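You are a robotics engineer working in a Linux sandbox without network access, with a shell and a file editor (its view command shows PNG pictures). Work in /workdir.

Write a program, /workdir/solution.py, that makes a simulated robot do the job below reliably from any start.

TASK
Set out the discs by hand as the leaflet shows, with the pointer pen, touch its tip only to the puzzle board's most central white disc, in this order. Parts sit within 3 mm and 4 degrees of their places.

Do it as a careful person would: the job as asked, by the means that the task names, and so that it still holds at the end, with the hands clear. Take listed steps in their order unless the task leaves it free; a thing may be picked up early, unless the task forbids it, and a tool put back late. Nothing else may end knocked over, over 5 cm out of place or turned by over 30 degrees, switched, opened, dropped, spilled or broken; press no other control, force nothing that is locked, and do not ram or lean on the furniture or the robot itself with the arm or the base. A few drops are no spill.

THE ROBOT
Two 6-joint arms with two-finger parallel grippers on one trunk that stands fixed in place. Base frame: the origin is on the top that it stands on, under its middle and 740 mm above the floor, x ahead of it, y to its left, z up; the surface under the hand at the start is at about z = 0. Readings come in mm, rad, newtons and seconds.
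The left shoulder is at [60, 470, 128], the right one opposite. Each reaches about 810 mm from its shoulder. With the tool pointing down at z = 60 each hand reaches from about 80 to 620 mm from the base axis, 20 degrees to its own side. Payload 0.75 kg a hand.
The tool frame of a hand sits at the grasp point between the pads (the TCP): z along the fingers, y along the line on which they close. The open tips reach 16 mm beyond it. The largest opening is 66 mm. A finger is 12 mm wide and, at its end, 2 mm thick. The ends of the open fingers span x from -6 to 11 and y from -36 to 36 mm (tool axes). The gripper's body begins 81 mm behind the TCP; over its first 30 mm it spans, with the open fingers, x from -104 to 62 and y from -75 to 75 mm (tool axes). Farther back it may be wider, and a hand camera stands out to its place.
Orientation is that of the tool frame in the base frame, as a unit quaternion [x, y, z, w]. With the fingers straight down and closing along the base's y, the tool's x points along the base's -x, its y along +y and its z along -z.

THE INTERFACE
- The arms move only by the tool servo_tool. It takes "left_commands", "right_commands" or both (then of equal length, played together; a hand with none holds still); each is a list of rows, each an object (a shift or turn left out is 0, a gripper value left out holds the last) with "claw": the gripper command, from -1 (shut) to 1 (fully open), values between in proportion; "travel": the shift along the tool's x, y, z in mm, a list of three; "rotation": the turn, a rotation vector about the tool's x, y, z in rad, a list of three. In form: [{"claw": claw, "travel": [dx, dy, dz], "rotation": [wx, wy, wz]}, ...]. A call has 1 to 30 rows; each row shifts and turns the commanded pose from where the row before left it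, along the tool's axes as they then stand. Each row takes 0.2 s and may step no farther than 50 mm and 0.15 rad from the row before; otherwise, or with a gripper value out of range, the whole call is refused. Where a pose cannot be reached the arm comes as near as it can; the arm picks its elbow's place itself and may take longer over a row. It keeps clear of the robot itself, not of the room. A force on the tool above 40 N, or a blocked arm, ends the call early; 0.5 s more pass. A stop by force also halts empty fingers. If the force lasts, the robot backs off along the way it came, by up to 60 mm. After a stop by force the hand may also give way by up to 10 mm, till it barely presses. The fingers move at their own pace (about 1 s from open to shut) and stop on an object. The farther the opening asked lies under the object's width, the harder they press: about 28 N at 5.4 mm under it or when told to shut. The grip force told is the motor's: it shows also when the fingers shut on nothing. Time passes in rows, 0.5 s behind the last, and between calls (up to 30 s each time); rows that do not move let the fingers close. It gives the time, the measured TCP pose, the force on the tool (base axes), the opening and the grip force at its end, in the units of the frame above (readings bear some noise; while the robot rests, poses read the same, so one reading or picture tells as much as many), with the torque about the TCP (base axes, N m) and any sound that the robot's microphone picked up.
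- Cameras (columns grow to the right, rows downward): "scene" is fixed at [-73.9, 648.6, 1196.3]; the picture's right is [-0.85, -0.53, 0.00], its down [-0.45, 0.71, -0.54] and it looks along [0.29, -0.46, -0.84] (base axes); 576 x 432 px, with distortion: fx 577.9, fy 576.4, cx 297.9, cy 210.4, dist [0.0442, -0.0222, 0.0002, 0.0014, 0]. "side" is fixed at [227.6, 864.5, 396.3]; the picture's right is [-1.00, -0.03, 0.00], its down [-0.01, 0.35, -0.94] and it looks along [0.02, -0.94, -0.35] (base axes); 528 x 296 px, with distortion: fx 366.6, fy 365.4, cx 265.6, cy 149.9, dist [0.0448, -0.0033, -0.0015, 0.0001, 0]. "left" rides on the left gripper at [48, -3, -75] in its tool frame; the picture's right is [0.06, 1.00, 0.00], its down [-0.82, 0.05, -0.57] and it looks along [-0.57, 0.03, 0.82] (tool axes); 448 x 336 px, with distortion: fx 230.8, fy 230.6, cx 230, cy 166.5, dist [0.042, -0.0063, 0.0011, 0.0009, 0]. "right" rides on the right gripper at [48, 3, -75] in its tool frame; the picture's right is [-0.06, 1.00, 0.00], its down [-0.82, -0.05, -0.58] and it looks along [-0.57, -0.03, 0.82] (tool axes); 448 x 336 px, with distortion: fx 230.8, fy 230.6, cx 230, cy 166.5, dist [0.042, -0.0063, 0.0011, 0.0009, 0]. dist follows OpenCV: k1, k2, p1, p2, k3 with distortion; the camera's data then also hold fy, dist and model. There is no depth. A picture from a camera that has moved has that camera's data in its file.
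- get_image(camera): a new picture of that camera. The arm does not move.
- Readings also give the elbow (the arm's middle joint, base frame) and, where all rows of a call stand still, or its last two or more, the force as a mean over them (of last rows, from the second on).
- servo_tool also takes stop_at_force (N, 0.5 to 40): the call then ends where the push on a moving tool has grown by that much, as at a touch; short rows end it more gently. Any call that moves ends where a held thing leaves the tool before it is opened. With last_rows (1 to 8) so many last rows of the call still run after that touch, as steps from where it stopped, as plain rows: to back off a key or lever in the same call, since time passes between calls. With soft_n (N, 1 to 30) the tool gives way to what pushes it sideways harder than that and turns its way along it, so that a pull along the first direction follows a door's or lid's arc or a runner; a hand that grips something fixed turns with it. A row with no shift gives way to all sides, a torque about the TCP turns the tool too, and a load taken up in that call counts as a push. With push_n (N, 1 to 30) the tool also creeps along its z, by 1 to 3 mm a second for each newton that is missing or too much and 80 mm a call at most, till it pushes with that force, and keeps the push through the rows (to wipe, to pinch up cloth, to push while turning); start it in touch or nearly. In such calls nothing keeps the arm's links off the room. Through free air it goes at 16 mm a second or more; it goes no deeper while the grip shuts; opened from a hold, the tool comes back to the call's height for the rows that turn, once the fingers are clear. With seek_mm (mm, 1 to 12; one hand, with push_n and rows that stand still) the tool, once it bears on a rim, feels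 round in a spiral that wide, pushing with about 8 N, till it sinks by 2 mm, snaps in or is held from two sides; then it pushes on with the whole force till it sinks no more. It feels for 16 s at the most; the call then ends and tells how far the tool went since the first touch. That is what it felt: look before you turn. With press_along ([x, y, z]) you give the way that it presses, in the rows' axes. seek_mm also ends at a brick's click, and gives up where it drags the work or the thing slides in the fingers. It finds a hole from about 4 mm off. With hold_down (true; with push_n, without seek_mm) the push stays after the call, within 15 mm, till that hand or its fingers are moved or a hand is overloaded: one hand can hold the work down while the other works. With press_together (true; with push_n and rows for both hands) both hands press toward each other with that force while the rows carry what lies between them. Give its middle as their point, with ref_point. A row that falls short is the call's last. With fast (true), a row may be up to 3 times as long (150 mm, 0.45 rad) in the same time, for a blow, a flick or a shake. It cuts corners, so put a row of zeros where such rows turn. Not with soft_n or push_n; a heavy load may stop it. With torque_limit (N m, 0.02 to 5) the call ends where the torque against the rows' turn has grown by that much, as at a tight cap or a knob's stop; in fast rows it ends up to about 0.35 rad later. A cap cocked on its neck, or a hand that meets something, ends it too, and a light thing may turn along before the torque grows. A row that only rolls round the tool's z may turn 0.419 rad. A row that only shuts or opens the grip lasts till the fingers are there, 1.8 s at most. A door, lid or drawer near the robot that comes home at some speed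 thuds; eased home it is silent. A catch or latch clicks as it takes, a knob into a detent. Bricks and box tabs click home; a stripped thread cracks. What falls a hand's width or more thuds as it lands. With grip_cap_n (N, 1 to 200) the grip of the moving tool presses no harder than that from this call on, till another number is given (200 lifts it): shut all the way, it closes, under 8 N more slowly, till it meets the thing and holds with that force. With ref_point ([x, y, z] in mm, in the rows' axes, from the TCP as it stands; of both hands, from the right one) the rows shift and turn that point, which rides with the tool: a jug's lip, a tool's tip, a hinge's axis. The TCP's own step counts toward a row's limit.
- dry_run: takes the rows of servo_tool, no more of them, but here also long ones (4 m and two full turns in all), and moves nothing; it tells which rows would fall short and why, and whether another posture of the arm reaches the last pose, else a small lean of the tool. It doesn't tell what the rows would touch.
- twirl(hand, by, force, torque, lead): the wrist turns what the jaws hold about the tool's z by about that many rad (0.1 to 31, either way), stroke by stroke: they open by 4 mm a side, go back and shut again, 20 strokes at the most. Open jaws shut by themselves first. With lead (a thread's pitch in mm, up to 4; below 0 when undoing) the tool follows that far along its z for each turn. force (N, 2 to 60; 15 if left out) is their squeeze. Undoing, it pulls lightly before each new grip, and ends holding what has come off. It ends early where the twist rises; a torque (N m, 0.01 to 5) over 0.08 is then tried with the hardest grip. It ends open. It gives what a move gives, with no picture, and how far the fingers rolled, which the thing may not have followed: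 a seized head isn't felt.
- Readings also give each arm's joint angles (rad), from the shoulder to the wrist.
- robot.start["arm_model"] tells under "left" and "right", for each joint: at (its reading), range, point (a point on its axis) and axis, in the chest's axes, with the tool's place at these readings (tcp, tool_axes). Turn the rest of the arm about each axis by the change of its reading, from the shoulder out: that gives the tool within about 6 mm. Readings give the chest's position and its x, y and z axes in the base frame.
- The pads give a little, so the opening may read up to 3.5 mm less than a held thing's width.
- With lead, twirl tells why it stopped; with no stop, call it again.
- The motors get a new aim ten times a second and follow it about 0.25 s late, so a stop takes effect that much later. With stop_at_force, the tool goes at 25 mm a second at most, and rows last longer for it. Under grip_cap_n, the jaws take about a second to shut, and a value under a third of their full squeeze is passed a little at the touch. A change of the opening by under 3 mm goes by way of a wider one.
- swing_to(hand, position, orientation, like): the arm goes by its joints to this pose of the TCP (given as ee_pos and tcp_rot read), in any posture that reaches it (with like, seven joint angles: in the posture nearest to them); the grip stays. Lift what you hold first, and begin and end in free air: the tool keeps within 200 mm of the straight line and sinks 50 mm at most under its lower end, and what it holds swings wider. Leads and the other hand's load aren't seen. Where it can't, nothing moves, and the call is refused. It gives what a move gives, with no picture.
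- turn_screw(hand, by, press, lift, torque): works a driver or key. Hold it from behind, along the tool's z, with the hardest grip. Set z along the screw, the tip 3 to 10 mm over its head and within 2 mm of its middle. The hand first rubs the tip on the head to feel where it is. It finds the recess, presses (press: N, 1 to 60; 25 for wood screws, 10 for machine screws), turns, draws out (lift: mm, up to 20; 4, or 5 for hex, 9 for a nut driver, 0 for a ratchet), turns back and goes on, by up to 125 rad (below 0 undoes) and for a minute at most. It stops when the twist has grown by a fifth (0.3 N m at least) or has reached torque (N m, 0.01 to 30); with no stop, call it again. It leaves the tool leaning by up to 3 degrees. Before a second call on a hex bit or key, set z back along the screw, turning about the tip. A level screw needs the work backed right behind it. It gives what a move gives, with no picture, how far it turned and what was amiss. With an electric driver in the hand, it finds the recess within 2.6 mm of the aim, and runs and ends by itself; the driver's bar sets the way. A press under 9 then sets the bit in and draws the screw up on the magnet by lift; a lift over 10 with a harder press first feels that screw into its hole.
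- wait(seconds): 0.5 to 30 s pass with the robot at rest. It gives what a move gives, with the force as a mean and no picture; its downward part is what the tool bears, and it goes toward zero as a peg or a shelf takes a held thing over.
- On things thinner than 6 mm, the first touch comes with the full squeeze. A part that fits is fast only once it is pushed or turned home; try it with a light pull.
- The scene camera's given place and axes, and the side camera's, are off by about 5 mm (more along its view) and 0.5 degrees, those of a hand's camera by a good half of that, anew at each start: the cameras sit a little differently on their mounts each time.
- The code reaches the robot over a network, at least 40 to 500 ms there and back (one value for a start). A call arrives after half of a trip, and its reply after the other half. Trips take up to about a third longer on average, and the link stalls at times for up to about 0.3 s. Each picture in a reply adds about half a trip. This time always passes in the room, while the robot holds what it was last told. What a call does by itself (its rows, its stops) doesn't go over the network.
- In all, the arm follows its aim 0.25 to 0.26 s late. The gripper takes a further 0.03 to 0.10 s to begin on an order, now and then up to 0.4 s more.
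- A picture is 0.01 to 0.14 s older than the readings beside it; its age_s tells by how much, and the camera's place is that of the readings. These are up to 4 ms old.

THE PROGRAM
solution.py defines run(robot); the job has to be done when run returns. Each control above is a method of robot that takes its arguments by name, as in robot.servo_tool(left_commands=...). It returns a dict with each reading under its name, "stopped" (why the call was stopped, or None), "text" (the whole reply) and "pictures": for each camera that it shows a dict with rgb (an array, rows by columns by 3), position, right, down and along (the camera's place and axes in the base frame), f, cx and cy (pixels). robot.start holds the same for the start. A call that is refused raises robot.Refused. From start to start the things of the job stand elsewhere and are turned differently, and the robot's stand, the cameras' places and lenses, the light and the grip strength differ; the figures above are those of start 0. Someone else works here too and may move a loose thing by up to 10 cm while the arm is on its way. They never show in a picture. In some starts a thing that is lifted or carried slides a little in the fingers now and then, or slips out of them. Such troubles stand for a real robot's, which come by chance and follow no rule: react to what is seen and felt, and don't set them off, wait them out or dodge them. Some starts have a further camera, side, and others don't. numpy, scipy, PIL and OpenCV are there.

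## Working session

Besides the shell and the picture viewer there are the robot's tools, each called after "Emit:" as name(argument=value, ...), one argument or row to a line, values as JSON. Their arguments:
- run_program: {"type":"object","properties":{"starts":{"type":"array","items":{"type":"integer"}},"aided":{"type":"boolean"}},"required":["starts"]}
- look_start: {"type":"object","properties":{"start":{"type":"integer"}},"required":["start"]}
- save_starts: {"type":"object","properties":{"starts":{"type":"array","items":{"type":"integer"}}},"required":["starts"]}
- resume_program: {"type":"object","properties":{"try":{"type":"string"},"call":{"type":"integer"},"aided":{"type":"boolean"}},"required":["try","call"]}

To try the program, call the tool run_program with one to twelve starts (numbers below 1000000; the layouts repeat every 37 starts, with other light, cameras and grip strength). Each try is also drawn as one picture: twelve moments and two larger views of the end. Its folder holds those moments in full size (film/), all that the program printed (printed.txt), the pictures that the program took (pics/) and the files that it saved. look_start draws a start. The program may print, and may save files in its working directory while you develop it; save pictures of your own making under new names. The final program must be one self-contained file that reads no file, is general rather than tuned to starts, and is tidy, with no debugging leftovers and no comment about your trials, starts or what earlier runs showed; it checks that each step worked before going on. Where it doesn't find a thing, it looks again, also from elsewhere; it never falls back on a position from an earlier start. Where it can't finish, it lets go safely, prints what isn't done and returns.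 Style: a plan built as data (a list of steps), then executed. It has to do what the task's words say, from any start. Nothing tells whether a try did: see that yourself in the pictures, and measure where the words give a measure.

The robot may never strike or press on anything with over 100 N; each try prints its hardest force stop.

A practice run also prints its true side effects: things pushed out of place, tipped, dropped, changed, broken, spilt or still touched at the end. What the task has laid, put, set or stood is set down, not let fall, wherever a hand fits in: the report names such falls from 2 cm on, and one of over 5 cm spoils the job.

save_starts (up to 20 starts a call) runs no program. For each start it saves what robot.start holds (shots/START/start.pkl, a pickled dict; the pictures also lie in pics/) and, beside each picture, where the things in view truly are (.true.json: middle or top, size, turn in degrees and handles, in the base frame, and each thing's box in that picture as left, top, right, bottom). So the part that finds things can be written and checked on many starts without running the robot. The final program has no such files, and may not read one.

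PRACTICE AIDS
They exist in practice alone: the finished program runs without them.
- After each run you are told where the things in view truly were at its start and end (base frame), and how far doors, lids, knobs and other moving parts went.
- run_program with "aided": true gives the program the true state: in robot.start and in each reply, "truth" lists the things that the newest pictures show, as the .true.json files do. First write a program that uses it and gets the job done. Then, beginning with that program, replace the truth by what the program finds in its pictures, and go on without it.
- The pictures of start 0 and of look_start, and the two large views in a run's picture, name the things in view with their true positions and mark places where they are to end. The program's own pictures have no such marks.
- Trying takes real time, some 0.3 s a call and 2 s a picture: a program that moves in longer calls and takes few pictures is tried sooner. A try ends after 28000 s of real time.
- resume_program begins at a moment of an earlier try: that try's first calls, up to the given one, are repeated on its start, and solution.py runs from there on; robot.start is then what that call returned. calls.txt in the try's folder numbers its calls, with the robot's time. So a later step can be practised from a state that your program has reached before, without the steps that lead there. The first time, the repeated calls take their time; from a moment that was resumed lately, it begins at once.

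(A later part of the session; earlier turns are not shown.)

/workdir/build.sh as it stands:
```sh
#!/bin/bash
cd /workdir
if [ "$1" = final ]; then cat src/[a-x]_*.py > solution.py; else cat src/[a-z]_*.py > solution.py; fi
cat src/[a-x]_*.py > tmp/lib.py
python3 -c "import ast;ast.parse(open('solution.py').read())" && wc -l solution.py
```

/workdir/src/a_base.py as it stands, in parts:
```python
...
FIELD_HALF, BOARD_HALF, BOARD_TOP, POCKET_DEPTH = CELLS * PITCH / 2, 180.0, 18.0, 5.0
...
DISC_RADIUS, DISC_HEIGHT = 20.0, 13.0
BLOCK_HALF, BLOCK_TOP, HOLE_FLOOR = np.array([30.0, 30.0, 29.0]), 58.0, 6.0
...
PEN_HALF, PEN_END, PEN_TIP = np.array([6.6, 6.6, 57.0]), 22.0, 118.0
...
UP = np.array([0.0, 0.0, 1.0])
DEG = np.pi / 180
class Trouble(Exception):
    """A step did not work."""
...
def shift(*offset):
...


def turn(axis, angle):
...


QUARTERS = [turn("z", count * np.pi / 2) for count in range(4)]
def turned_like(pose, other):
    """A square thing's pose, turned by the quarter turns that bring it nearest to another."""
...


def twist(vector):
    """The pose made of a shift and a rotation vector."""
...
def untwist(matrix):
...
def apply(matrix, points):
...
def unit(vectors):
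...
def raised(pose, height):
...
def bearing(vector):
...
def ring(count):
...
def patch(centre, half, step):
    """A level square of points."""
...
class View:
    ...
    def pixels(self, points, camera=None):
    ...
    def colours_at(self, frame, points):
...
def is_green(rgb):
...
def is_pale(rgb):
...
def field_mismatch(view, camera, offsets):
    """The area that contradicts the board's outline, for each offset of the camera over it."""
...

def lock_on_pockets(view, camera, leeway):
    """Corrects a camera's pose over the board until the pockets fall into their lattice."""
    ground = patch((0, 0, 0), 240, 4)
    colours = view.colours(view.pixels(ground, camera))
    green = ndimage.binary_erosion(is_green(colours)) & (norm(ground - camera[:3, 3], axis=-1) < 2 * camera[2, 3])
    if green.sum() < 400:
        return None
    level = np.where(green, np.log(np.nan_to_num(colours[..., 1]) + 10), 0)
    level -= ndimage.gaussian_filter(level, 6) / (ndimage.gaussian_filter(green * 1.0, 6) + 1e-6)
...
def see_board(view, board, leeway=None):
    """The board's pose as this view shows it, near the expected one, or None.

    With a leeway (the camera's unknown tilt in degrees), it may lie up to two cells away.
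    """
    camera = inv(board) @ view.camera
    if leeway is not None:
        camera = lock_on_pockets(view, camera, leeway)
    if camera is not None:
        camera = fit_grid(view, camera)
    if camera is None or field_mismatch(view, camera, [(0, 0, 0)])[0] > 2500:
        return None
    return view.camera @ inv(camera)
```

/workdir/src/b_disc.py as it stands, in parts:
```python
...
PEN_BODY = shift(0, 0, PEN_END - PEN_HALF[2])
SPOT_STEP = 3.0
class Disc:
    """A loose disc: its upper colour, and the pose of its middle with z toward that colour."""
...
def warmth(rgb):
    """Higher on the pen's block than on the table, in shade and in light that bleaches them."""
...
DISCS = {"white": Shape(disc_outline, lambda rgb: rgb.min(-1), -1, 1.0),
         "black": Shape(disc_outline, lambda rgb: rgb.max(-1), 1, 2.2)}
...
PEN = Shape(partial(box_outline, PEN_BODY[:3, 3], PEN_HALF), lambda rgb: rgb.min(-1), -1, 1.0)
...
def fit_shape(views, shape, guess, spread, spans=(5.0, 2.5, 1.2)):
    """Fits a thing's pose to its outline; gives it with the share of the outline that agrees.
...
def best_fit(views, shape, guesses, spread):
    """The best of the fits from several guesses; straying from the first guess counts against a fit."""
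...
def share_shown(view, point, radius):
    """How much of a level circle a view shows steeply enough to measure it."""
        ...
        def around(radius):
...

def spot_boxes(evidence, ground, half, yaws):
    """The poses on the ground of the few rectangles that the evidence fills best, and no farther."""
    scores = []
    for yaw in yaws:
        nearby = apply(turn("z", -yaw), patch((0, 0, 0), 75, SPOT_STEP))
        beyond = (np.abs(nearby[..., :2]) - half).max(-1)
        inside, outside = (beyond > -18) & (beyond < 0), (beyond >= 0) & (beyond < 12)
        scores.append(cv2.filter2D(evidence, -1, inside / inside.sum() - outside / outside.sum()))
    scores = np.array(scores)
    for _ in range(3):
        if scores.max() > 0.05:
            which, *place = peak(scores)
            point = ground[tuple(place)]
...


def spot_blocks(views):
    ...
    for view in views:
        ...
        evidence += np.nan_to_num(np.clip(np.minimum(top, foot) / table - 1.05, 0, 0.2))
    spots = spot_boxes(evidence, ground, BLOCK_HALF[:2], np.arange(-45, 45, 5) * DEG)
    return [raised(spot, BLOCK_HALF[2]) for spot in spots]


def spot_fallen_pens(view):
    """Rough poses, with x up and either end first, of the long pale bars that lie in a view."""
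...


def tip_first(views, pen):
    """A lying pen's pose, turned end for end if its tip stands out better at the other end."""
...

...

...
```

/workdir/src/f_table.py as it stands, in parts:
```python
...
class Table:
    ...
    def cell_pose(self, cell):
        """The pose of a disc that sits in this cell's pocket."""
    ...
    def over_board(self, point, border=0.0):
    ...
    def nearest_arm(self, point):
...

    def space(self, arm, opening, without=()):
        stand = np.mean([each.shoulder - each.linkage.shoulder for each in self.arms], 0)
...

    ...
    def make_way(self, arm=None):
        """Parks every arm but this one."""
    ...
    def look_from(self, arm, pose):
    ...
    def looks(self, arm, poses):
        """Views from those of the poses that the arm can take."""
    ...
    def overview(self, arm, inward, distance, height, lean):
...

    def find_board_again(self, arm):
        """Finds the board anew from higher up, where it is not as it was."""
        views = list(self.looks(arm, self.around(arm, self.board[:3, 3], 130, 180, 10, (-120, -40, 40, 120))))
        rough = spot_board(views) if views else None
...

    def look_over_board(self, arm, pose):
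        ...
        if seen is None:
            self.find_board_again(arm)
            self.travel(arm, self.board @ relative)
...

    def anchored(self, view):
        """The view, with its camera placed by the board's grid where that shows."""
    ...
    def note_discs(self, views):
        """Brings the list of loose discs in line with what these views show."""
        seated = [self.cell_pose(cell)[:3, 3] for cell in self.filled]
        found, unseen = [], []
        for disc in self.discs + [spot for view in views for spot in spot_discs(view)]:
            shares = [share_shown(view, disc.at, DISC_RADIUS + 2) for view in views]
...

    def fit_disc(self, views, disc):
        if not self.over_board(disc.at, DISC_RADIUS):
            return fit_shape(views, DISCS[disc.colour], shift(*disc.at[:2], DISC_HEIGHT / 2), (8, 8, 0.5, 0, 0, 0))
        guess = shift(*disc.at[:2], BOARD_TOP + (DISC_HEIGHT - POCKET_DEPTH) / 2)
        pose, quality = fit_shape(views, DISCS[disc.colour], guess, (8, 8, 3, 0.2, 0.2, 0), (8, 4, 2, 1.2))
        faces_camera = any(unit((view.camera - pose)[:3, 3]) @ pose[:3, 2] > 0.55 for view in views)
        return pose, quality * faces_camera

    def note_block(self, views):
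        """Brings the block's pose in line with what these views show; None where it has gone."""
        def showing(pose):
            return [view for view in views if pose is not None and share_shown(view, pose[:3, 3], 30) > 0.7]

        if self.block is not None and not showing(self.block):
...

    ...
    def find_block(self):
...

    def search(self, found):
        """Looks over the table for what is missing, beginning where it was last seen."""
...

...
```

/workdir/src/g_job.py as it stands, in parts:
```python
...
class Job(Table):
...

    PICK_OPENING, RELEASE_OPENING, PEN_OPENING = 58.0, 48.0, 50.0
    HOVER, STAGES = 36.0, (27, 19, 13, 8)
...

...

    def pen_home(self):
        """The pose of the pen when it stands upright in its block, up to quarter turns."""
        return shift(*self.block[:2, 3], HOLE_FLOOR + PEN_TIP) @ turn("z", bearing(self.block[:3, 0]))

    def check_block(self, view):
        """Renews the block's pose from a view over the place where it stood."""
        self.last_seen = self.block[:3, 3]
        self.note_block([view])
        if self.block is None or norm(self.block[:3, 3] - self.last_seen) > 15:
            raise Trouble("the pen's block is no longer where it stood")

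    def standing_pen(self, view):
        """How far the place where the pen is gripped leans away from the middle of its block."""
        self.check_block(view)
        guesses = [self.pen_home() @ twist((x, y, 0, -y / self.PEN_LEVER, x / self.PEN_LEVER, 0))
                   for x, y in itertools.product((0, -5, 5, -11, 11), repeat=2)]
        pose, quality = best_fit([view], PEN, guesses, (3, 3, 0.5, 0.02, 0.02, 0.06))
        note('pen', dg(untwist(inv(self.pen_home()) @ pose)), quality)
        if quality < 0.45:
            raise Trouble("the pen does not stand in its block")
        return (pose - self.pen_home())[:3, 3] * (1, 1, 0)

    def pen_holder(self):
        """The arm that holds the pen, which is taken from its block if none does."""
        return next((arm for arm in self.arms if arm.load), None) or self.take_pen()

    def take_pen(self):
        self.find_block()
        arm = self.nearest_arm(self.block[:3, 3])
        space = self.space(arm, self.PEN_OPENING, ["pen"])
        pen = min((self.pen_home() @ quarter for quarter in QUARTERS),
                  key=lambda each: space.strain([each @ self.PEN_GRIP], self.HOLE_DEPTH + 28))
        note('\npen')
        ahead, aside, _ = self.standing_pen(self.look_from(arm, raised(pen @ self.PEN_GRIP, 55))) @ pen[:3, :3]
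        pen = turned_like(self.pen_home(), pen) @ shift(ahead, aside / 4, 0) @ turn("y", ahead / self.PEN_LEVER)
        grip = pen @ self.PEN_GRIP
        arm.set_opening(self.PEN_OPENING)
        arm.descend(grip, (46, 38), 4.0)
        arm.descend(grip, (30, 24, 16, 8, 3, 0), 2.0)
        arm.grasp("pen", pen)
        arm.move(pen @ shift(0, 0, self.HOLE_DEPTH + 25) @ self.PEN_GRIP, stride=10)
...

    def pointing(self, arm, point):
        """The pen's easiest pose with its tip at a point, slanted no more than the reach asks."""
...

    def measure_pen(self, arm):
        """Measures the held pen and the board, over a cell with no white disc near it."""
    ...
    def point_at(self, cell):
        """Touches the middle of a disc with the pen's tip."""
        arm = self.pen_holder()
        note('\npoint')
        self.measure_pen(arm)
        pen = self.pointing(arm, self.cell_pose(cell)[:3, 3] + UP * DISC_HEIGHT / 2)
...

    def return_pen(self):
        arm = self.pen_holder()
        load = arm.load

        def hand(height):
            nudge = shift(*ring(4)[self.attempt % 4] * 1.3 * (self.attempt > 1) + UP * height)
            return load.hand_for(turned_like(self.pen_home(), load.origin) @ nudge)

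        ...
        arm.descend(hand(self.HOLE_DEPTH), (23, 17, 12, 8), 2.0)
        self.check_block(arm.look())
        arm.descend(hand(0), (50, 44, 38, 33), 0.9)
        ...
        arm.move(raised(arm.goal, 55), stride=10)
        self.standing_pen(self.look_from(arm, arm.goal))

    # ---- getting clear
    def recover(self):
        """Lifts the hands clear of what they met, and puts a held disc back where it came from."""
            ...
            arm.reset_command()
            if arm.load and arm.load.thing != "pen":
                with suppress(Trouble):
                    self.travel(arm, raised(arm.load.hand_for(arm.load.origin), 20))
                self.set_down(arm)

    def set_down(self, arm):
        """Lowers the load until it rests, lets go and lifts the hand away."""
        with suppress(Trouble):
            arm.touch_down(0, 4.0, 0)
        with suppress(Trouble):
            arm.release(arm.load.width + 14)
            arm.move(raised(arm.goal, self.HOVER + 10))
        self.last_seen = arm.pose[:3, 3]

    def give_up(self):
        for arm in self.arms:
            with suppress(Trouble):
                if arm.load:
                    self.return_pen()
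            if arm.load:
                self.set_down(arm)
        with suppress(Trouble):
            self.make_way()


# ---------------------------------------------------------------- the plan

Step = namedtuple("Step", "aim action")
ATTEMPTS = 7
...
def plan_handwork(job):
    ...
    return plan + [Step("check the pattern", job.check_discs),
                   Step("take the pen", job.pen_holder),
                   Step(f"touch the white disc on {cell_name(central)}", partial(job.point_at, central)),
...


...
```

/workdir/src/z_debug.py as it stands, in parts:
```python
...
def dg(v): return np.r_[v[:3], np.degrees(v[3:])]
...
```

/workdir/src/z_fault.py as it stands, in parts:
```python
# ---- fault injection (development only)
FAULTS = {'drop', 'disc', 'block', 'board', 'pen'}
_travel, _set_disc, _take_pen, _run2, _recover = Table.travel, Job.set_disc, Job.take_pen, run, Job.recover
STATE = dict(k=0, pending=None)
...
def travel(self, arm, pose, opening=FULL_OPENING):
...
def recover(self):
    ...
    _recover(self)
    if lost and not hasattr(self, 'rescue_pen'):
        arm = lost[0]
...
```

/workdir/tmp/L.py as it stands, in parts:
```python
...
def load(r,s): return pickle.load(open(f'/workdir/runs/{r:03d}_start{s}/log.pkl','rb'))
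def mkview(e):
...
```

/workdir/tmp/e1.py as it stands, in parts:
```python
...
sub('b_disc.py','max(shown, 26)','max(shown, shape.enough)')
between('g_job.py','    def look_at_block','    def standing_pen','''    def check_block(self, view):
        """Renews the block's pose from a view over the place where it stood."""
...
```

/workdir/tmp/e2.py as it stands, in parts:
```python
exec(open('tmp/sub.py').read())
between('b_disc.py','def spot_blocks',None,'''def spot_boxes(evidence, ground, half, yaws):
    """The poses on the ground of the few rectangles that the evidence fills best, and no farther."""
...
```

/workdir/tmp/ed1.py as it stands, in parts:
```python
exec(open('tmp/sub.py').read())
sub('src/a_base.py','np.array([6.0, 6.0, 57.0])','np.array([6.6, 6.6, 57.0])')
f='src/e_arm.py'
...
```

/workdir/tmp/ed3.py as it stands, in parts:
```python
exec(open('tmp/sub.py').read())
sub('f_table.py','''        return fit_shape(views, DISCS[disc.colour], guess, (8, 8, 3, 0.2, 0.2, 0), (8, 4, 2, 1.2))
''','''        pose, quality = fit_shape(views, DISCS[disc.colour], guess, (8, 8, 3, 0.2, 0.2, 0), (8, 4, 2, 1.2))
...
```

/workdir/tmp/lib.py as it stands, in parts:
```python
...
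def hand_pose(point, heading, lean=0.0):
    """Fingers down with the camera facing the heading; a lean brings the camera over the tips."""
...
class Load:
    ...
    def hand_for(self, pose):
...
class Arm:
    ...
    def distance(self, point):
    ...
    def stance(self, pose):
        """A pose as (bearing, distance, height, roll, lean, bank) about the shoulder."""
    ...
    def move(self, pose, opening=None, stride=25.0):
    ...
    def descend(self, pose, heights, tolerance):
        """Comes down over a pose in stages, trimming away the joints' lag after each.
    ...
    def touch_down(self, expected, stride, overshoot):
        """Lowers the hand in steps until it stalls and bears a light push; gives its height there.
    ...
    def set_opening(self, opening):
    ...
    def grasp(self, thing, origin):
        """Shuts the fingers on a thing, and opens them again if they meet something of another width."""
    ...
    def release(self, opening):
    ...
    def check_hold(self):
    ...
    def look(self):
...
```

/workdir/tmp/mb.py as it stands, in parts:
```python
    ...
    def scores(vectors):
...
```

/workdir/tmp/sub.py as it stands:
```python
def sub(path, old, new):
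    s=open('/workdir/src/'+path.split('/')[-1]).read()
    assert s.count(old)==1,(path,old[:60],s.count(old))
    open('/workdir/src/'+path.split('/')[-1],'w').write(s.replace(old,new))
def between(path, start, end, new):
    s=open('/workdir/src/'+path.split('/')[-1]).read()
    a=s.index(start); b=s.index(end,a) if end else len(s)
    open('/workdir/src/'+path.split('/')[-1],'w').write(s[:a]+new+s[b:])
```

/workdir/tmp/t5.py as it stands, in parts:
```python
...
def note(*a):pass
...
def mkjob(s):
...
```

View /workdir/tmp/a.png

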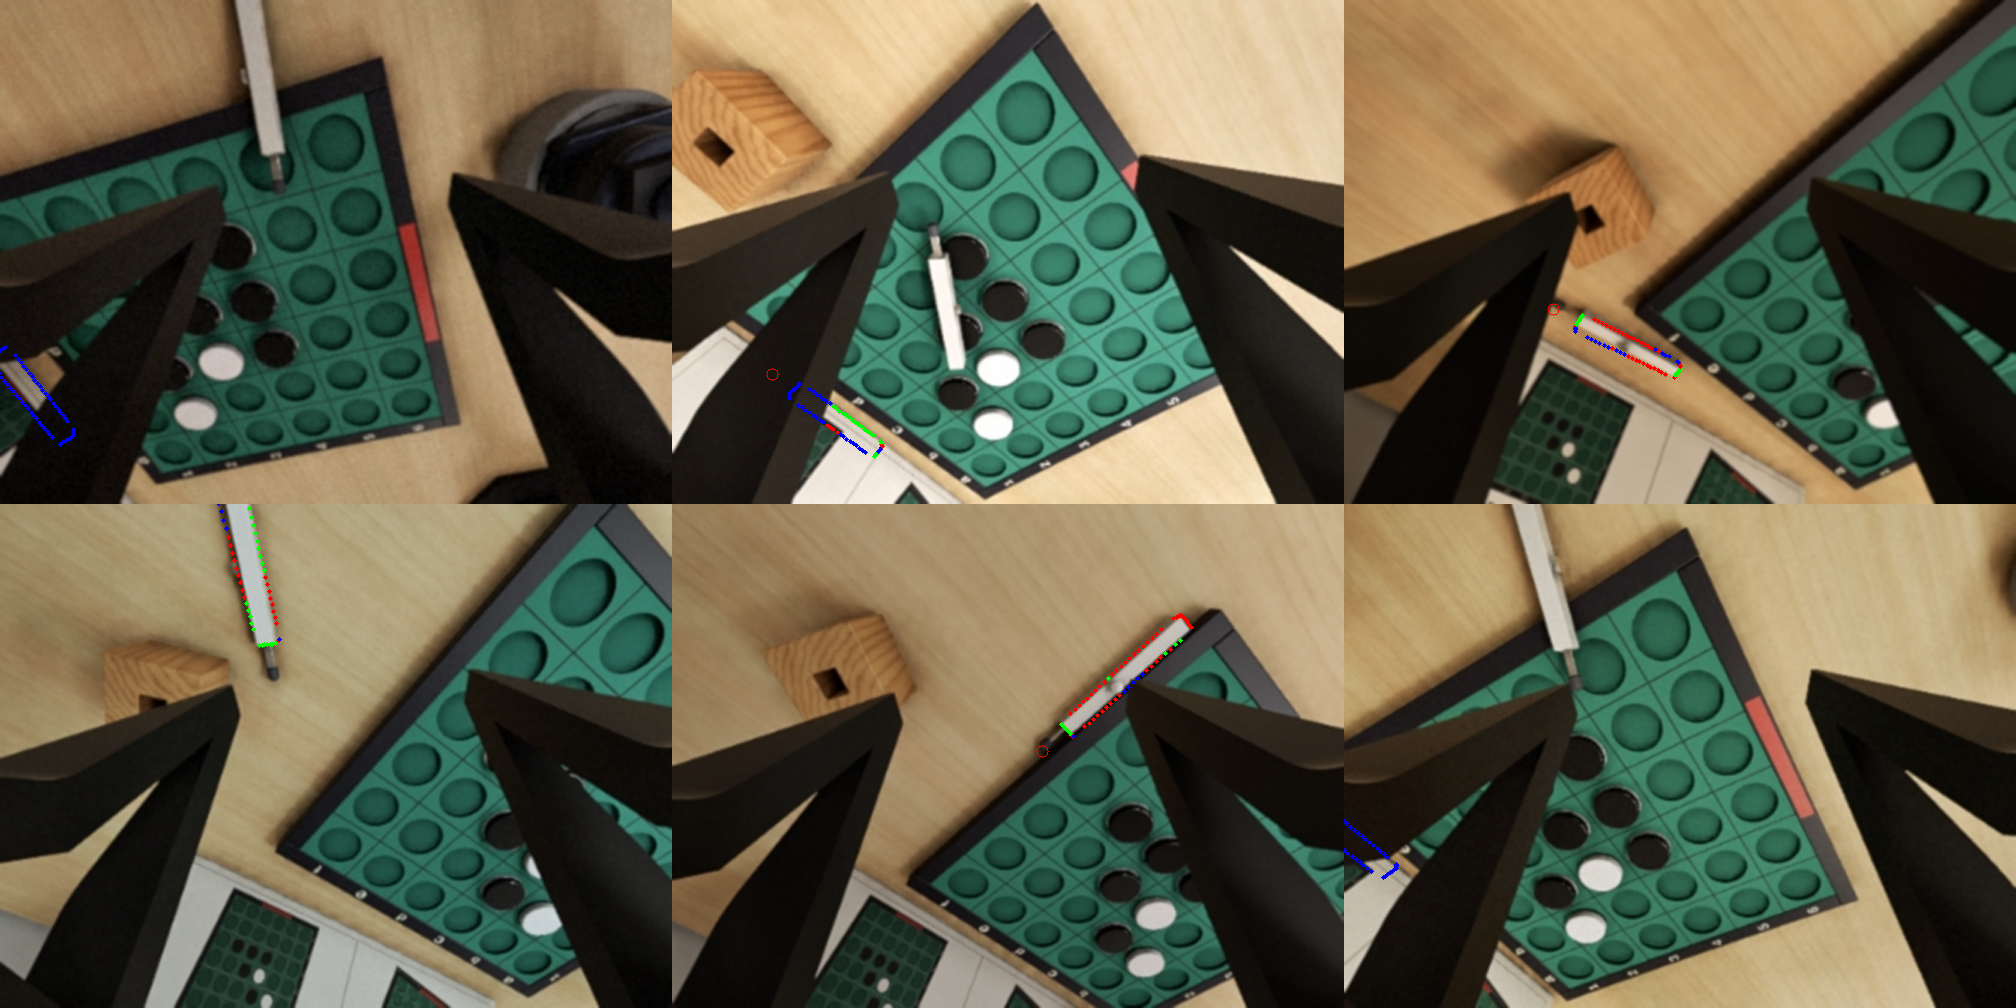

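```bash
cd /workdir && cat > tmp/e3.py <<'EOF'
exec(open('tmp/sub.py').read())
between('b_disc.py','def spot_fallen_pens','def tip_first','''def spot_fallen_pens(view, sheet):
    """Rough poses of the middles of the white bars before the leaflet, with x up and z along them."""
    ground = patch((*view.camera[:2, 3], BOARD_TOP), view.camera[2, 3], SPOT_STEP)
    colours = view.colours(view.pixels(ground))
    pale, warm = is_pale(colours) & (apply(inv(sheet), ground)[..., 2] > 0), warmth(colours)
    white = pale & (warm < 0.55 * np.quantile(np.append(warm[pale], 0), 0.8).clip(25))
    spots = spot_boxes(1.0 * white, ground, PEN_HALF[[2, 1]], np.arange(0, 180, 4) * DEG, 0.55)
    return [spot @ turn("y", -np.pi / 2) for spot in spots]


''')
sub('b_disc.py','half, yaws):','half, yaws, least):')
sub('b_disc.py','if scores.max() > 0.05:','if scores.max() > least:')
sub('b_disc.py','np.arange(-45, 45, 5) * DEG)\n    return','np.arange(-45, 45, 5) * DEG, 0.05)\n    return')

# table
between('f_table.py','    def search(self',None,'''    def search_views(self):
        """Views all over the table, beginning where the missing thing was last seen."""
        near = self.last_seen
        for arm in sorted(self.arms, key=lambda each: each.distance(near)):
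            poses = sorted((self.overview(arm, *each) for each in self.SEARCH_VIEWS),
                           key=lambda pose: norm(pose[:3, 3] - near))
            yield from self.looks(arm, self.around(arm, near, 0, 225, 18, [0]) + poses)

    def search(self, found):
        """Looks over the table for discs and the block until what is wanted has been found."""
        views = self.search_views()
        while not found() and (view := next(views, None)):
            self.note_discs([view])
            note('search', len(self.discs))
            if self.block is None:
                self.note_block([view])
''')
between('f_table.py','    def fit_disc','    def note_block','''    def fit_disc(self, views, disc):
        """A disc's pose near its last one, and how well it fits; an empty pocket does not."""
        shape = DISCS[disc.colour]
        if self.over_board(disc.at, DISC_RADIUS):
            guess = shift(*disc.at[:2], BOARD_TOP + (DISC_HEIGHT - POCKET_DEPTH) / 2)
            pose, quality = fit_shape(views, shape, guess, (8, 8, 3, 0.2, 0.2, 0), (8, 4, 2, 1.2))
        else:
            pose, quality = fit_shape(views, shape, shift(*disc.at[:2], DISC_HEIGHT / 2), (8, 8, 0.5, 0, 0, 0))
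        faces_camera = any(unit((view.camera - pose)[:3, 3]) @ pose[:3, 2] > 0.55 for view in views)
        green = np.mean([is_green(view.colours_at(pose, ring(8) * 10 + UP * DISC_HEIGHT / 2)) for view in views])
        return pose, quality * (faces_camera and green < 0.4)

''')
sub('f_table.py','''    def find_board_again(self, arm):
        """Finds the board anew from higher up, where it is not as it was."""
''','''    def find_board_again(self):
        """Finds the board anew from higher up, where it is not as it was."""
        arm = self.holder() or self.nearest_arm(self.board[:3, 3])
''')
sub('f_table.py','self.find_board_again(arm)','self.find_board_again()')
sub('f_table.py','''    def space(self''','''    def holder(self):
        return next((arm for arm in self.arms if arm.load), None)

    def space(self''')
sub('f_table.py','''with what these views show."""
        seated''','''with what these views show."""
        if any(has_moved(view, inv(self.board) @ view.camera) for view in views):
            self.find_board_again()
        seated''')
sub('a_base.py','''def lock_on_pockets''','''def has_moved(view, camera):
    """Whether a view contradicts this pose of its camera in the board's frame."""
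    return field_mismatch(view, camera, [(0, 0, 0)])[0] > 2500


def lock_on_pockets''')
sub('a_base.py','if camera is None or field_mismatch(view, camera, [(0, 0, 0)])[0] > 2500:','if camera is None or has_moved(view, camera):')

# job
between('g_job.py','    def pen_home','    def pointing','''    def pen_home(self):
        """The pose of the pen when it stands upright in its block, up to quarter turns."""
        return shift(*self.block[:2, 3], HOLE_FLOOR + PEN_TIP) @ turn("z", bearing(self.block[:3, 0]))

    def easiest_home(self, arm, grip):
        """The least strain with which a hand at this grip on the pen has it in its block, and the pen's pose then."""
        space = self.space(arm, self.PEN_OPENING, ("pen", "block", "table"))
        homes = [self.pen_home() @ quarter for quarter in QUARTERS]
        strains = [space.strain([home @ grip, home @ self.PEN_GRIP], self.HOLE_DEPTH + 28) for home in homes]
        return min(strains), homes[np.argmin(strains)]

    def check_block(self, view):
        """Renews the block's pose from a view over the place where it stood."""
        stood = self.block[:3, 3]
        self.note_block([view])
        if self.block is None or norm(self.block[:3, 3] - stood) > 15:
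            self.last_seen = stood
            raise Trouble("the pen's block is no longer where it stood")

    def standing_pen(self):
        """The pose at which the nearest hand can grip the pen as it leans in its block; None if it is not there."""
        self.find_block()
        arm = self.nearest_arm(self.block[:3, 3])
        _, home = self.easiest_home(arm, self.PEN_GRIP)
        view = self.look_from(arm, raised(home @ self.PEN_GRIP, 55 + 4 * self.attempt))
        self.check_block(view)
        home = turned_like(self.pen_home(), home)
        guesses = [home @ twist((x, y, 0, -y / self.PEN_LEVER, x / self.PEN_LEVER, 0))
                   for x, y in itertools.product((0, -5, 5, -11, 11), repeat=2)]
        pose, quality = best_fit([view], PEN, guesses, (3, 3, 0.5, 0.02, 0.02, 0.06))
        note('pen', dg(untwist(inv(home) @ pose)), quality)
        ahead, aside = (inv(home) @ pose)[:2, 3]
        return home @ shift(ahead, aside / 4, 0) @ turn("y", ahead / self.PEN_LEVER) if quality > 0.45 else None

    def fallen_pen(self):
        """The pose of the pen where it lies, with y level, from two views above its length."""
        for view in self.search_views():
            for bar in spot_fallen_pens(view, self.sheet):
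                arm, sight = self.nearest_arm(bar[:3, 3]), unit((view.camera - bar)[:3, 3])
                along = bar[:3, 2] * np.sign(bar[:3, 2] @ (bar[:3, 3] - arm.shoulder))
                views = [view, *self.looks(arm, [hand_pose(apply(bar, (125, 0, offset)), bearing(along), 27 * DEG)
                                                 for offset in (-45, 45)])]
                guesses = [shift(*sight * rise) @ bar @ turn("y", slope) @ inv(PEN_BODY)
                           for rise in (-12, 0, 13) for slope in (-0.2, 0, 0.2)]
                pen, quality = max((fit_shape(views, PEN, guess, (8, 6, 6, 0.1, 0.2, 0), (8, 5, 2.5, 1.2))
                                    for guess in guesses), key=lambda fit: fit[1])
                note('fallen', (pen @ PEN_BODY)[:3, 3], 100 * tip_first(views, pen)[:3, 2], quality, len(views))
                if quality > 0.6 and len(views) > 1:
                    return tip_first(views, pen)
        raise Trouble("the pen is not to be seen")

    def take_pen(self):
        """The arm that holds the pen, which is taken from its block or from where it fell if none does."""
        if not self.holder():
            note('\\npen')
            pen = self.standing_pen()
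            if pen is None:
                self.pick_up_pen(self.fallen_pen())
            else:
                self.draw_pen(pen)
        self.holder().check_hold()
        return self.holder()

    def draw_pen(self, pen):
        arm, grip = self.nearest_arm(self.block[:3, 3]), pen @ self.PEN_GRIP
        arm.set_opening(self.PEN_OPENING)
        arm.descend(grip, (46, 38), 4.0)
        arm.descend(grip, (30, 24, 16, 8, 3, 0), 2.0)
        arm.grasp("pen", pen)
        arm.move(pen @ shift(0, 0, self.HOLE_DEPTH + 25) @ self.PEN_GRIP, stride=10)

    def pick_up_pen(self, pen):
        """Grips a lying pen aslant, so that the hand can bring it upright."""
        def strain(arm, grip):
            at_pen = self.space(arm, self.NARROW_OPENING, ("table", "board", *self.filled)).strain([pen @ grip], self.HOVER)
            return at_pen + min(self.easiest_home(arm, grip)[0], 100)

        grips = [turn("y", np.pi / 2) @ hand_pose((0, 0, 0), -lean * DEG * 0, -lean * DEG) @ shift(0, 0, 3) for lean in (25, 35, 45)]
        arm, grip = min(itertools.product(self.arms, grips), key=lambda each: strain(*each))
        note('lying', arm.name, strain(arm, grip), np.degrees(arm.stance(pen @ grip)[3:]))
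        if strain(arm, grip) == np.inf:
            raise Trouble("no arm can reach the pen where it lies")
        self.make_way(arm)
        self.travel(arm, raised(pen @ grip, self.HOVER), self.NARROW_OPENING)
        arm.descend(pen @ grip, (30, 24, 18), 2.0)
        arm.descend(pen @ grip, (10, 4, 0.7), 2.0)
        arm.grasp("pen", pen)
        arm.move(raised(pen @ grip, self.HOVER + 15))

''')
sub('g_job.py','-lean * DEG * 0, ','0, ')
sub('g_job.py','PICK_OPENING, RELEASE_OPENING, PEN_OPENING = 58.0, 48.0, 50.0','PICK_OPENING, RELEASE_OPENING, PEN_OPENING, NARROW_OPENING = 58.0, 48.0, 50.0, 24.0')
sub('g_job.py','''        arm = self.pen_holder()
        note('\\npoint')''','''        arm = self.take_pen()
        note('\\npoint')''')
sub('g_job.py','job.pen_holder','job.take_pen')
between('g_job.py','    def return_pen','''        self.check_block(arm.look())''','''    def insert_pen(self, arm):
        def hand(height):
            nudge = shift(*ring(4)[self.attempt % 4] * 1.3 * (self.attempt > 1) + UP * height)
            return arm.load.hand_for(turned_like(self.pen_home(), home) @ nudge)

        note('\\nback')
        self.find_block()
        self.measure_pen(arm)
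        stood = arm.load.origin[2, 2] > 0.9
        home = arm.load.origin if stood else self.easiest_home(arm, inv(arm.load.held))[1]
        above = raised(turned_like(self.pen_home(), home), self.HOLE_DEPTH + 30)
        self.check_block(self.look_from(arm, above @ self.PEN_GRIP))
        self.travel(arm, hand(self.HOLE_DEPTH + 30))
        arm.descend(hand(self.HOLE_DEPTH), (23, 17, 12, 8), 2.0)
''')
sub('g_job.py','''        self.standing_pen(self.look_from(arm, arm.goal))
''','''
    def return_pen(self):
        if self.holder() or self.standing_pen() is None:
            self.insert_pen(self.take_pen())
            if self.standing_pen() is None:
                raise Trouble("the pen does not stand in its block")
''')
between('g_job.py','''            if arm.load and arm.load.thing != "pen":''','''

# ---------------------------------------------------------------- the plan''','''            if arm.load and arm.load.thing != "pen":
                self.put_back(arm, 20)

    def put_back(self, arm, height):
        """Lowers the load from so high over where it came from until it rests, and lets go."""
        with suppress(Trouble):
            above = raised(arm.load.hand_for(arm.load.origin), height)
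            self.travel(arm, raised(above, 15))
            arm.descend(above, (10, 5, 0), 2.0)
        with suppress(Trouble):
            arm.touch_down(0, 4.0, 0)
        with suppress(Trouble):
            arm.release(arm.load.width + 14)
            arm.move(raised(arm.goal, self.HOVER + 10))
        self.last_seen = arm.pose[:3, 3]

    def give_up(self):
        with suppress(Trouble):
            if self.holder():
                self.insert_pen(self.holder())
        self.recover()
        if self.holder():
            self.put_back(self.holder(), self.HOLE_DEPTH + 10)
        with suppress(Trouble):
            self.make_way()
''')
s=open('src/z_fault.py').read()
s=s.replace("hasattr(self, 'rescue_pen')","hasattr(self, 'fallen_pen')")
s=s.replace("FAULTS = {'drop', 'disc', 'block', 'board', 'pen'}","FAULTS = {'pen', 'penonly'}")
s+='''_plan = plan_handwork
def plan_handwork(job):
    plan = _plan(job)
    return (plan[-4:-1] + [Step('again', lambda: (print('-- cycle done'), STATE.pop('taken')))]) * 2 + plan[-1:] if 'penonly' in FAULTS else plan
'''
open('src/z_fault.py','w').write(s)
EOF
python3 tmp/e3.py && ./build.sh && cat > tmp/u6.py <<'EOF'
__name__='x'
exec(open('tmp/t5.py').read())
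for s in (1000,1001,1002,1004,1005,1006):
    d=load(20,s);es=[e for e in d['log'] if e['kind']=='look' and 'recover' in e['by']]
    job=mkjob(s%37);sheet=d['board']@inv(turned_like(job.board,d['board']))@job.sheet
    print(s,[[(*b[:2,3].round().tolist(),round(bearing(b[:3,2])/DEG)) for b in spot_fallen_pens(mkview(e),sheet)] for e in es])
    print('  false:',[b[:2,3].round().tolist() for e in d['log'] if e['kind']=='look' and 'survey' in e['by'] for b in spot_fallen_pens(mkview(e),sheet)])
    es=[e for e in d['log'] if e['kind']=='look' and 'check_discs' in e['by']][:4];job.board=es[0]['board']
    V=[job.anchored(mkview(e)) for e in es];out=[]
    for c in job.pattern:
        W=[v for v in V if share_shown(v,job.cell_pose(c)[:3,3],20)>.4]
        p,q=job.fit_disc(W,Disc(job.pattern[c],job.cell_pose(c)))
        out.append(f"{q:.2f}/{np.mean([is_green(v.colours_at(p, ring(8) * 10 + UP * 6.5)) for v in W]):.2f}")
    print('  ',*out)
EOF
python3 tmp/u6.py
```

```text
1853 solution.py
1000 [[(213.0, -97.0, -104)], [(209.0, -91.0, -96), (539.0, 113.0, -92), (533.0, 47.0, -96)]]
  false: [[-95.0, 126.0], [-92.0, 168.0], [543.0, 133.0], [534.0, 28.0], [540.0, 91.0], [562.0, 328.0], [544.0, 118.0], [550.0, 175.0], [566.0, 366.0], [563.0, 324.0], [550.0, 247.0], [562.0, 331.0], [556.0, 289.0], [-89.0, -130.0], [-89.0, -85.0], [-89.0, -175.0], [538.0, 36.0], [535.0, -6.0], [447.0, -544.0], [306.0, -544.0]]
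   0.99/0.00 1.00/0.00 0.84/0.00 0.73/0.00 0.81/0.00 0.81/0.00 0.88/0.00
1001 [[(427.0, -91.0, -124), (400.0, -124.0, -124)], [(418.0, -91.0, -124), (226.0, -145.0, -88), (607.0, -4.0, -92)]]
  false: [[610.0, 92.0], [621.0, 155.0], [615.0, 23.0], [618.0, 65.0], [166.0, 455.0], [282.0, 469.0], [285.0, 511.0], [72.0, 364.0], [51.0, -37.0], [223.0, 120.0], [223.0, 75.0], [285.0, -220.0], [606.0, -163.0], [609.0, -121.0], [359.0, -220.0], [485.0, -233.0], [-50.0, -266.0], [54.0, 17.0]]
   0.88/0.00 0.99/0.00 0.86/0.00 0.82/0.00 0.87/0.00 0.84/0.00 0.74/0.00Traceback (most recent call last):
  File "/workdir/tmp/u6.py", line 5, in <module>
    job=mkjob(s%37);sheet=d['board']@inv(turned_like(job.board,d['board']))@job.sheet
                          ~~~~~~~~~~~~~~~~~~~~~~~~~~~~~~~~~~~~~~~~~~~~~~~~~^~~~~~~~~~
ValueError: matmul: Input operand 1 does not have enough dimensions (has 0, gufunc core with signature (n?,k),(k,m?)->(n?,m?) requires 1)
```

```bash
cd /workdir && cat > tmp/e4.py <<'EOF'
exec(open('tmp/sub.py').read())
between('b_disc.py','''    pale, warm = is_pale''','def tip_first','''    pale, warm = is_pale(colours), warmth(colours)
    white = pale & (warm < 0.55 * np.quantile(np.append(warm[pale], 0), 0.8).clip(25))
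    spots = spot_boxes(1.0 * white, ground, PEN_HALF[[2, 1]], np.arange(0, 180, 4) * DEG, 0.62)
    return [spot @ turn("y", -np.pi / 2) for spot in spots if (inv(sheet) @ spot)[2, 3] > 25]


''')
EOF
python3 tmp/e4.py && ./build.sh && sed -i "s/job=mkjob(s%37);sheet=.*/job=mkjob(s%37);job.views=[mkview(e) for e in d['log'] if e['kind']=='look' and 'survey' in e['by']];job.arms=[];job.read_leaflet();sheet=job.sheet/" tmp/u6.py && python3 tmp/u6.py | sed 's/\.0\b//g'
```

```text
1853 solution.pyTraceback (most recent call last):
  File "/workdir/tmp/u6.py", line 5, in <module>
    job=mkjob(s%37);job.views=[mkview(e) for e in d['log'] if e['kind']=='look' and 'survey' in e['by']];job.arms=[];job.read_leaflet();sheet=job.sheet
                                                                                                                     ~~~~~~~~~~~~~~~~^^
  File "<string>", line 1184, in read_leaflet
x.Trouble: the leaflet's plan view is not to be read
```

```bash
cd /workdir && sed -i "s/if e\['kind'\]=='look' and 'survey' in e\['by'\]\];job.arms/if e['kind']=='look'];job.arms/" tmp/u6.py && python3 tmp/u6.py | sed 's/\.0\b//g'; python3 - <<'EOF'
exec(open('/workdir/tmp/L.py').read())
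for f in sorted(glob.glob('/workdir/runs/019_*')+glob.glob('/workdir/runs/020_*')):
    d=pickle.load(open(f+'/log.pkl','rb'))
    print(f[-4:],sum(e['kind']=='look' and 'leaflet' in e['by'] for e in d['log']),sum(e['kind']=='look' and 'stripe' in e['by'] for e in d['log']),end='; ')
EOF
```

```text
1000 [[(213, -97, -104)], [(209, -91, -96)]]
  false: [[-95, 126], [-92, 168], [-89, -130], [306, -544]]
   0.99/0.00 0.84/0.00 1.00/0.00 0.73/0.00 0.81/0.00 0.81/0.00 0.88/0.00
1001 [[(427, -91, -124), (400, -124, -124)], [(418, -91, -124), (226, -145, -88)]]
  false: [[282, 469], [285, 511], [51, -37], [223, 120], [223, 75], [285, -220], [485, -233], [54, 17]]
   0.88/0.00 0.86/0.00 0.99/0.00 0.82/0.00 0.87/0.00 0.84/0.00 0.74/0.00
1002 [[(449, -143, -80)], [(294, -155, 180), (249, -155, 180)], [(447, -147, -80)], [(141, -152, -4), (444, -146, -84)], []]
  false: [[73, 126], [248, -153], [426, -228]]
   0.92/0.00 0.79/0.00 0.97/0.00 0.00/1.00 0.83/0.00 0.74/0.00 0.91/0.00
1004 [[(375, -280, -136)], [(383, -278, -136)]]
  false: [[43, -25], [276, -137], [-56, -250], [41, 44]]
   1.02/0.00 0.98/0.00 1.00/0.00 0.00/0.88 0.96/0.00 0.97/0.00 0.92/0.00
1005 [[(257, -117, 180)], [(298, -98, 180)], [(256, -116, 180)], [(256, -116, 180)], []]
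  false: [[-96, 119], [-93, 161], [168, 486], [-93, -132], [283, -96], [442, -558]]
   0.97/0.00 0.93/0.00 1.04/0.00 0.76/0.00 0.91/0.00 0.81/0.00 0.97/0.00
1006 [[(333, -175, -108)], [(331, -173, -104)], [(248, 151, -88), (332, -176, -112)], [(247, 151, -92), (340, -155, -112)], [(332, -170, -104), (248, -65, -88)]]
  false: [[352, 671], [299, -137], [546, -228]]
   1.02/0.00 0.99/0.00 1.00/0.00 0.89/0.00 0.92/0.00 0.93/0.00 0.97/0.00
1019 0 0; 1021 0 0; 1023 0 0; 1025 0 0; 1026 0 0; 1027 0 0; 1028 0 0; 1029 0 0; 1033 0 0; 1035 0 0; 1036 0 0; 1054 0 0; 1000 0 0; 1001 0 0; 1002 0 0; 1004 0 0; 1005 0 0; 1006 0 0; 
```

Emit:
run_program(
  starts=[1000,1001,1002,1004],
)

```text
start 1000: the program ran to its end; ended at 1388 s after 867 calls; force stops 0; side effects: puzzle pen block tipped; puzzle pen block was pushed out of place; picture: runs/021_start1000/film.png
truly, at the start (base frame, mm): puzzle board middle [302.0, 61.0, 9.0], turned -92.0 degrees; puzzle disc middle [204.0, -187.0, 7.0], turned -88.0 degrees; puzzle disc middle [73.0, 208.0, 7.0], turned -119.0 degrees; puzzle disc middle [251.0, 319.0, 7.0], turned -75.0 degrees; puzzle disc middle [358.0, -351.0, 7.0], turned 107.0 degrees; puzzle disc middle [337.0, 343.0, 7.0], turned 18.0 degrees; puzzle disc middle [341.0, -216.0, 7.0], turned -81.0 degrees; puzzle disc middle [185.0, 488.0, 7.0], turned -29.0 degrees; pointer pen middle [459.0, -271.0, 76.0], turned -92.0 degrees; pen block middle [461.0, -266.0, 29.0], turned -92.0 degrees; leaflet middle [634.0, 148.0, 133.0], turned -95.0 degrees
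truly, at the end (base frame, mm): puzzle board middle [302.0, 61.0, 9.0], turned -92.0 degrees; puzzle disc middle [204.0, -187.0, 7.0], turned -88.0 degrees; puzzle disc middle [73.0, 208.0, 7.0], turned -119.0 degrees; puzzle disc middle [251.0, 319.0, 7.0], turned -75.0 degrees; puzzle disc middle [358.0, -351.0, 7.0], turned 107.0 degrees; puzzle disc middle [337.0, 343.0, 7.0], turned 18.0 degrees; puzzle disc middle [341.0, -216.0, 7.0], turned -81.0 degrees; puzzle disc middle [185.0, 488.0, 7.0], turned -29.0 degrees; pointer pen middle [228.0, -68.0, 23.0], turned -18.0 degrees; pen block middle [373.0, -140.0, 41.0], turned -92.0 degrees
Trying to touch the white disc on c3: the right hand INJECTED slip at [259.  20. 164.].
Trying to put the pen back: the right hand has met something.
Trying to put the pen back: the pen's block is no longer where it stood.
Trying to put the pen back: the pen's block is not to be seen.
Trying to put the pen back: the pen's block is not to be seen.
Trying to put the pen back: the pen's block is no longer where it stood.
Trying to put the pen back: the pen's block is not to be seen.
Trying to put the pen back: the pen's block is not to be seen.
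Not done: put the pen back; again; take the pen; touch the white disc on c3; put the pen back; again; take the hands away.
calls 867 cpu 79

start 1001: the program ran to its end; ended at 319 s after 214 calls; force stops 0; side effects: none; picture: runs/021_start1001/film.png
truly, at the start (base frame, mm): puzzle board middle [390.0, -34.0, 9.0], turned -89.0 degrees; puzzle disc middle [186.0, -265.0, 7.0], turned -94.0 degrees; puzzle disc middle [307.0, 242.0, 7.0], turned 24.0 degrees; puzzle disc middle [371.0, 203.0, 7.0], turned -93.0 degrees; puzzle disc middle [344.0, -384.0, 7.0], turned 72.0 degrees; puzzle disc middle [409.0, 297.0, 7.0], turned -20.0 degrees; puzzle disc middle [288.0, -293.0, 7.0], turned -105.0 degrees; puzzle disc middle [286.0, 367.0, 7.0], turned -162.0 degrees; pointer pen middle [415.0, -276.0, 76.0], turned -92.0 degrees; pen block middle [416.0, -271.0, 29.0], turned -92.0 degrees; leaflet middle [702.0, 7.0, 133.0], turned -92.0 degrees
truly, at the end (base frame, mm): puzzle board middle [390.0, -35.0, 9.0], turned -89.0 degrees; puzzle disc middle [186.0, -265.0, 7.0], turned -94.0 degrees; puzzle disc middle [307.0, 242.0, 7.0], turned 24.0 degrees; puzzle disc middle [371.0, 203.0, 7.0], turned -93.0 degrees; puzzle disc middle [344.0, -384.0, 7.0], turned 72.0 degrees; puzzle disc middle [409.0, 297.0, 7.0], turned -20.0 degrees; puzzle disc middle [288.0, -293.0, 7.0], turned -105.0 degrees; puzzle disc middle [286.0, 367.0, 7.0], turned -162.0 degrees; pointer pen middle [264.0, -133.0, 23.0], turned -69.0 degrees; pen block middle [415.0, -271.0, 29.0], turned -92.0 degrees
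Trying to touch the white disc on c3: the right hand INJECTED slip at [ 336. -111.  164.].
Trying to touch the white disc on c3: the right arm has no clear way.
Trying to touch the white disc on c3: the right arm has no clear way.
Trying to touch the white disc on c3: the right arm has no clear way.
Trying to touch the white disc on c3: the right arm has no clear way.
Trying to touch the white disc on c3: the right arm has no clear way.
Trying to touch the white disc on c3: the right arm has no clear way.
Not done: touch the white disc on c3; put the pen back; again; take the pen; touch the white disc on c3; put the pen back; again; take the hands away.
calls 214 cpu 21

start 1002: the program ran to its end; ended at 354 s after 225 calls; force stops 0; side effects: none; picture: runs/021_start1002/film.png
truly, at the start (base frame, mm): puzzle board middle [249.0, 21.0, 9.0], turned -91.0 degrees; puzzle disc middle [164.0, -207.0, 7.0], turned -121.0 degrees; puzzle disc middle [157.0, 261.0, 7.0], turned -123.0 degrees; puzzle disc middle [256.0, 392.0, 7.0], turned -65.0 degrees; puzzle disc middle [206.0, -375.0, 7.0], turned 81.0 degrees; puzzle disc middle [318.0, 286.0, 7.0], turned -125.0 degrees; puzzle disc middle [237.0, -230.0, 7.0], turned 50.0 degrees; puzzle disc middle [12.0, 170.0, 7.0], turned 163.0 degrees; pointer pen middle [356.0, -254.0, 76.0], turned -110.0 degrees; pen block middle [359.0, -249.0, 29.0], turned -110.0 degrees; leaflet middle [599.0, -27.0, 133.0], turned -85.0 degrees
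truly, at the end (base frame, mm): puzzle board middle [249.0, 21.0, 9.0], turned -91.0 degrees; puzzle disc middle [164.0, -207.0, 7.0], turned -121.0 degrees; puzzle disc middle [157.0, 261.0, 7.0], turned -123.0 degrees; puzzle disc middle [256.0, 392.0, 7.0], turned -65.0 degrees; puzzle disc middle [206.0, -375.0, 7.0], turned 81.0 degrees; puzzle disc middle [318.0, 286.0, 7.0], turned -125.0 degrees; puzzle disc middle [237.0, -230.0, 7.0], turned 50.0 degrees; puzzle disc middle [12.0, 170.0, 7.0], turned 163.0 degrees; pointer pen middle [221.0, -52.0, 21.0], turned 32.0 degrees; pen block middle [358.0, -251.0, 29.0], turned -110.0 degrees
Trying to put the pen back: the right hand INJECTED slip at [242.   8. 143.].
Trying to put the pen back: the right hand has met something.
Trying to put the pen back: the right arm has no clear way.
Trying to put the pen back: the right arm has no clear way.
Trying to put the pen back: the right arm has no clear way.
Trying to put the pen back: the right arm has no clear way.
Trying to put the pen back: the right arm has no clear way.
Not done: put the pen back; again; take the pen; touch the white disc on c3; put the pen back; again; take the hands away.
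calls 225 cpu 23

start 1004: the program ran to its end; ended at 528 s after 328 calls; force stops 0; side effects: none; picture: runs/021_start1004/film.png
truly, at the start (base frame, mm): puzzle board middle [393.0, 27.0, 9.0], turned -92.0 degrees; puzzle disc middle [267.0, -235.0, 7.0], turned -112.0 degrees; puzzle disc middle [193.0, 266.0, 7.0], turned 158.0 degrees; puzzle disc middle [440.0, 361.0, 7.0], turned -91.0 degrees; puzzle disc middle [112.0, -160.0, 7.0], turned 167.0 degrees; puzzle disc middle [353.0, 257.0, 7.0], turned 155.0 degrees; puzzle disc middle [456.0, -206.0, 7.0], turned 51.0 degrees; puzzle disc middle [183.0, 414.0, 7.0], turned -148.0 degrees; pointer pen middle [475.0, -302.0, 76.0], turned -69.0 degrees; pen block middle [475.0, -297.0, 29.0], turned -69.0 degrees; leaflet middle [718.0, -15.0, 133.0], turned -89.0 degrees
truly, at the end (base frame, mm): puzzle board middle [393.0, 27.0, 9.0], turned -92.0 degrees; puzzle disc middle [267.0, -235.0, 7.0], turned -112.0 degrees; puzzle disc middle [193.0, 266.0, 7.0], turned 158.0 degrees; puzzle disc middle [440.0, 361.0, 7.0], turned -91.0 degrees; puzzle disc middle [112.0, -160.0, 7.0], turned 167.0 degrees; puzzle disc middle [353.0, 257.0, 7.0], turned 155.0 degrees; puzzle disc middle [456.0, -206.0, 7.0], turned 51.0 degrees; puzzle disc middle [183.0, 414.0, 7.0], turned -148.0 degrees; pointer pen middle [474.0, -291.0, 76.0], turned 111.0 degrees; pen block middle [473.0, -297.0, 29.0], turned -69.0 degrees
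Trying to touch the white disc on c3: the right hand INJECTED slip at [ 402. -150.  179.].
Trying to touch the white disc on c3: the right hand has met something.
-- cycle done
Trying to put the pen back: the right hand INJECTED slip at [ 399. -154.  165.].
-- cycle done
Done.
calls 328 cpu 25
```

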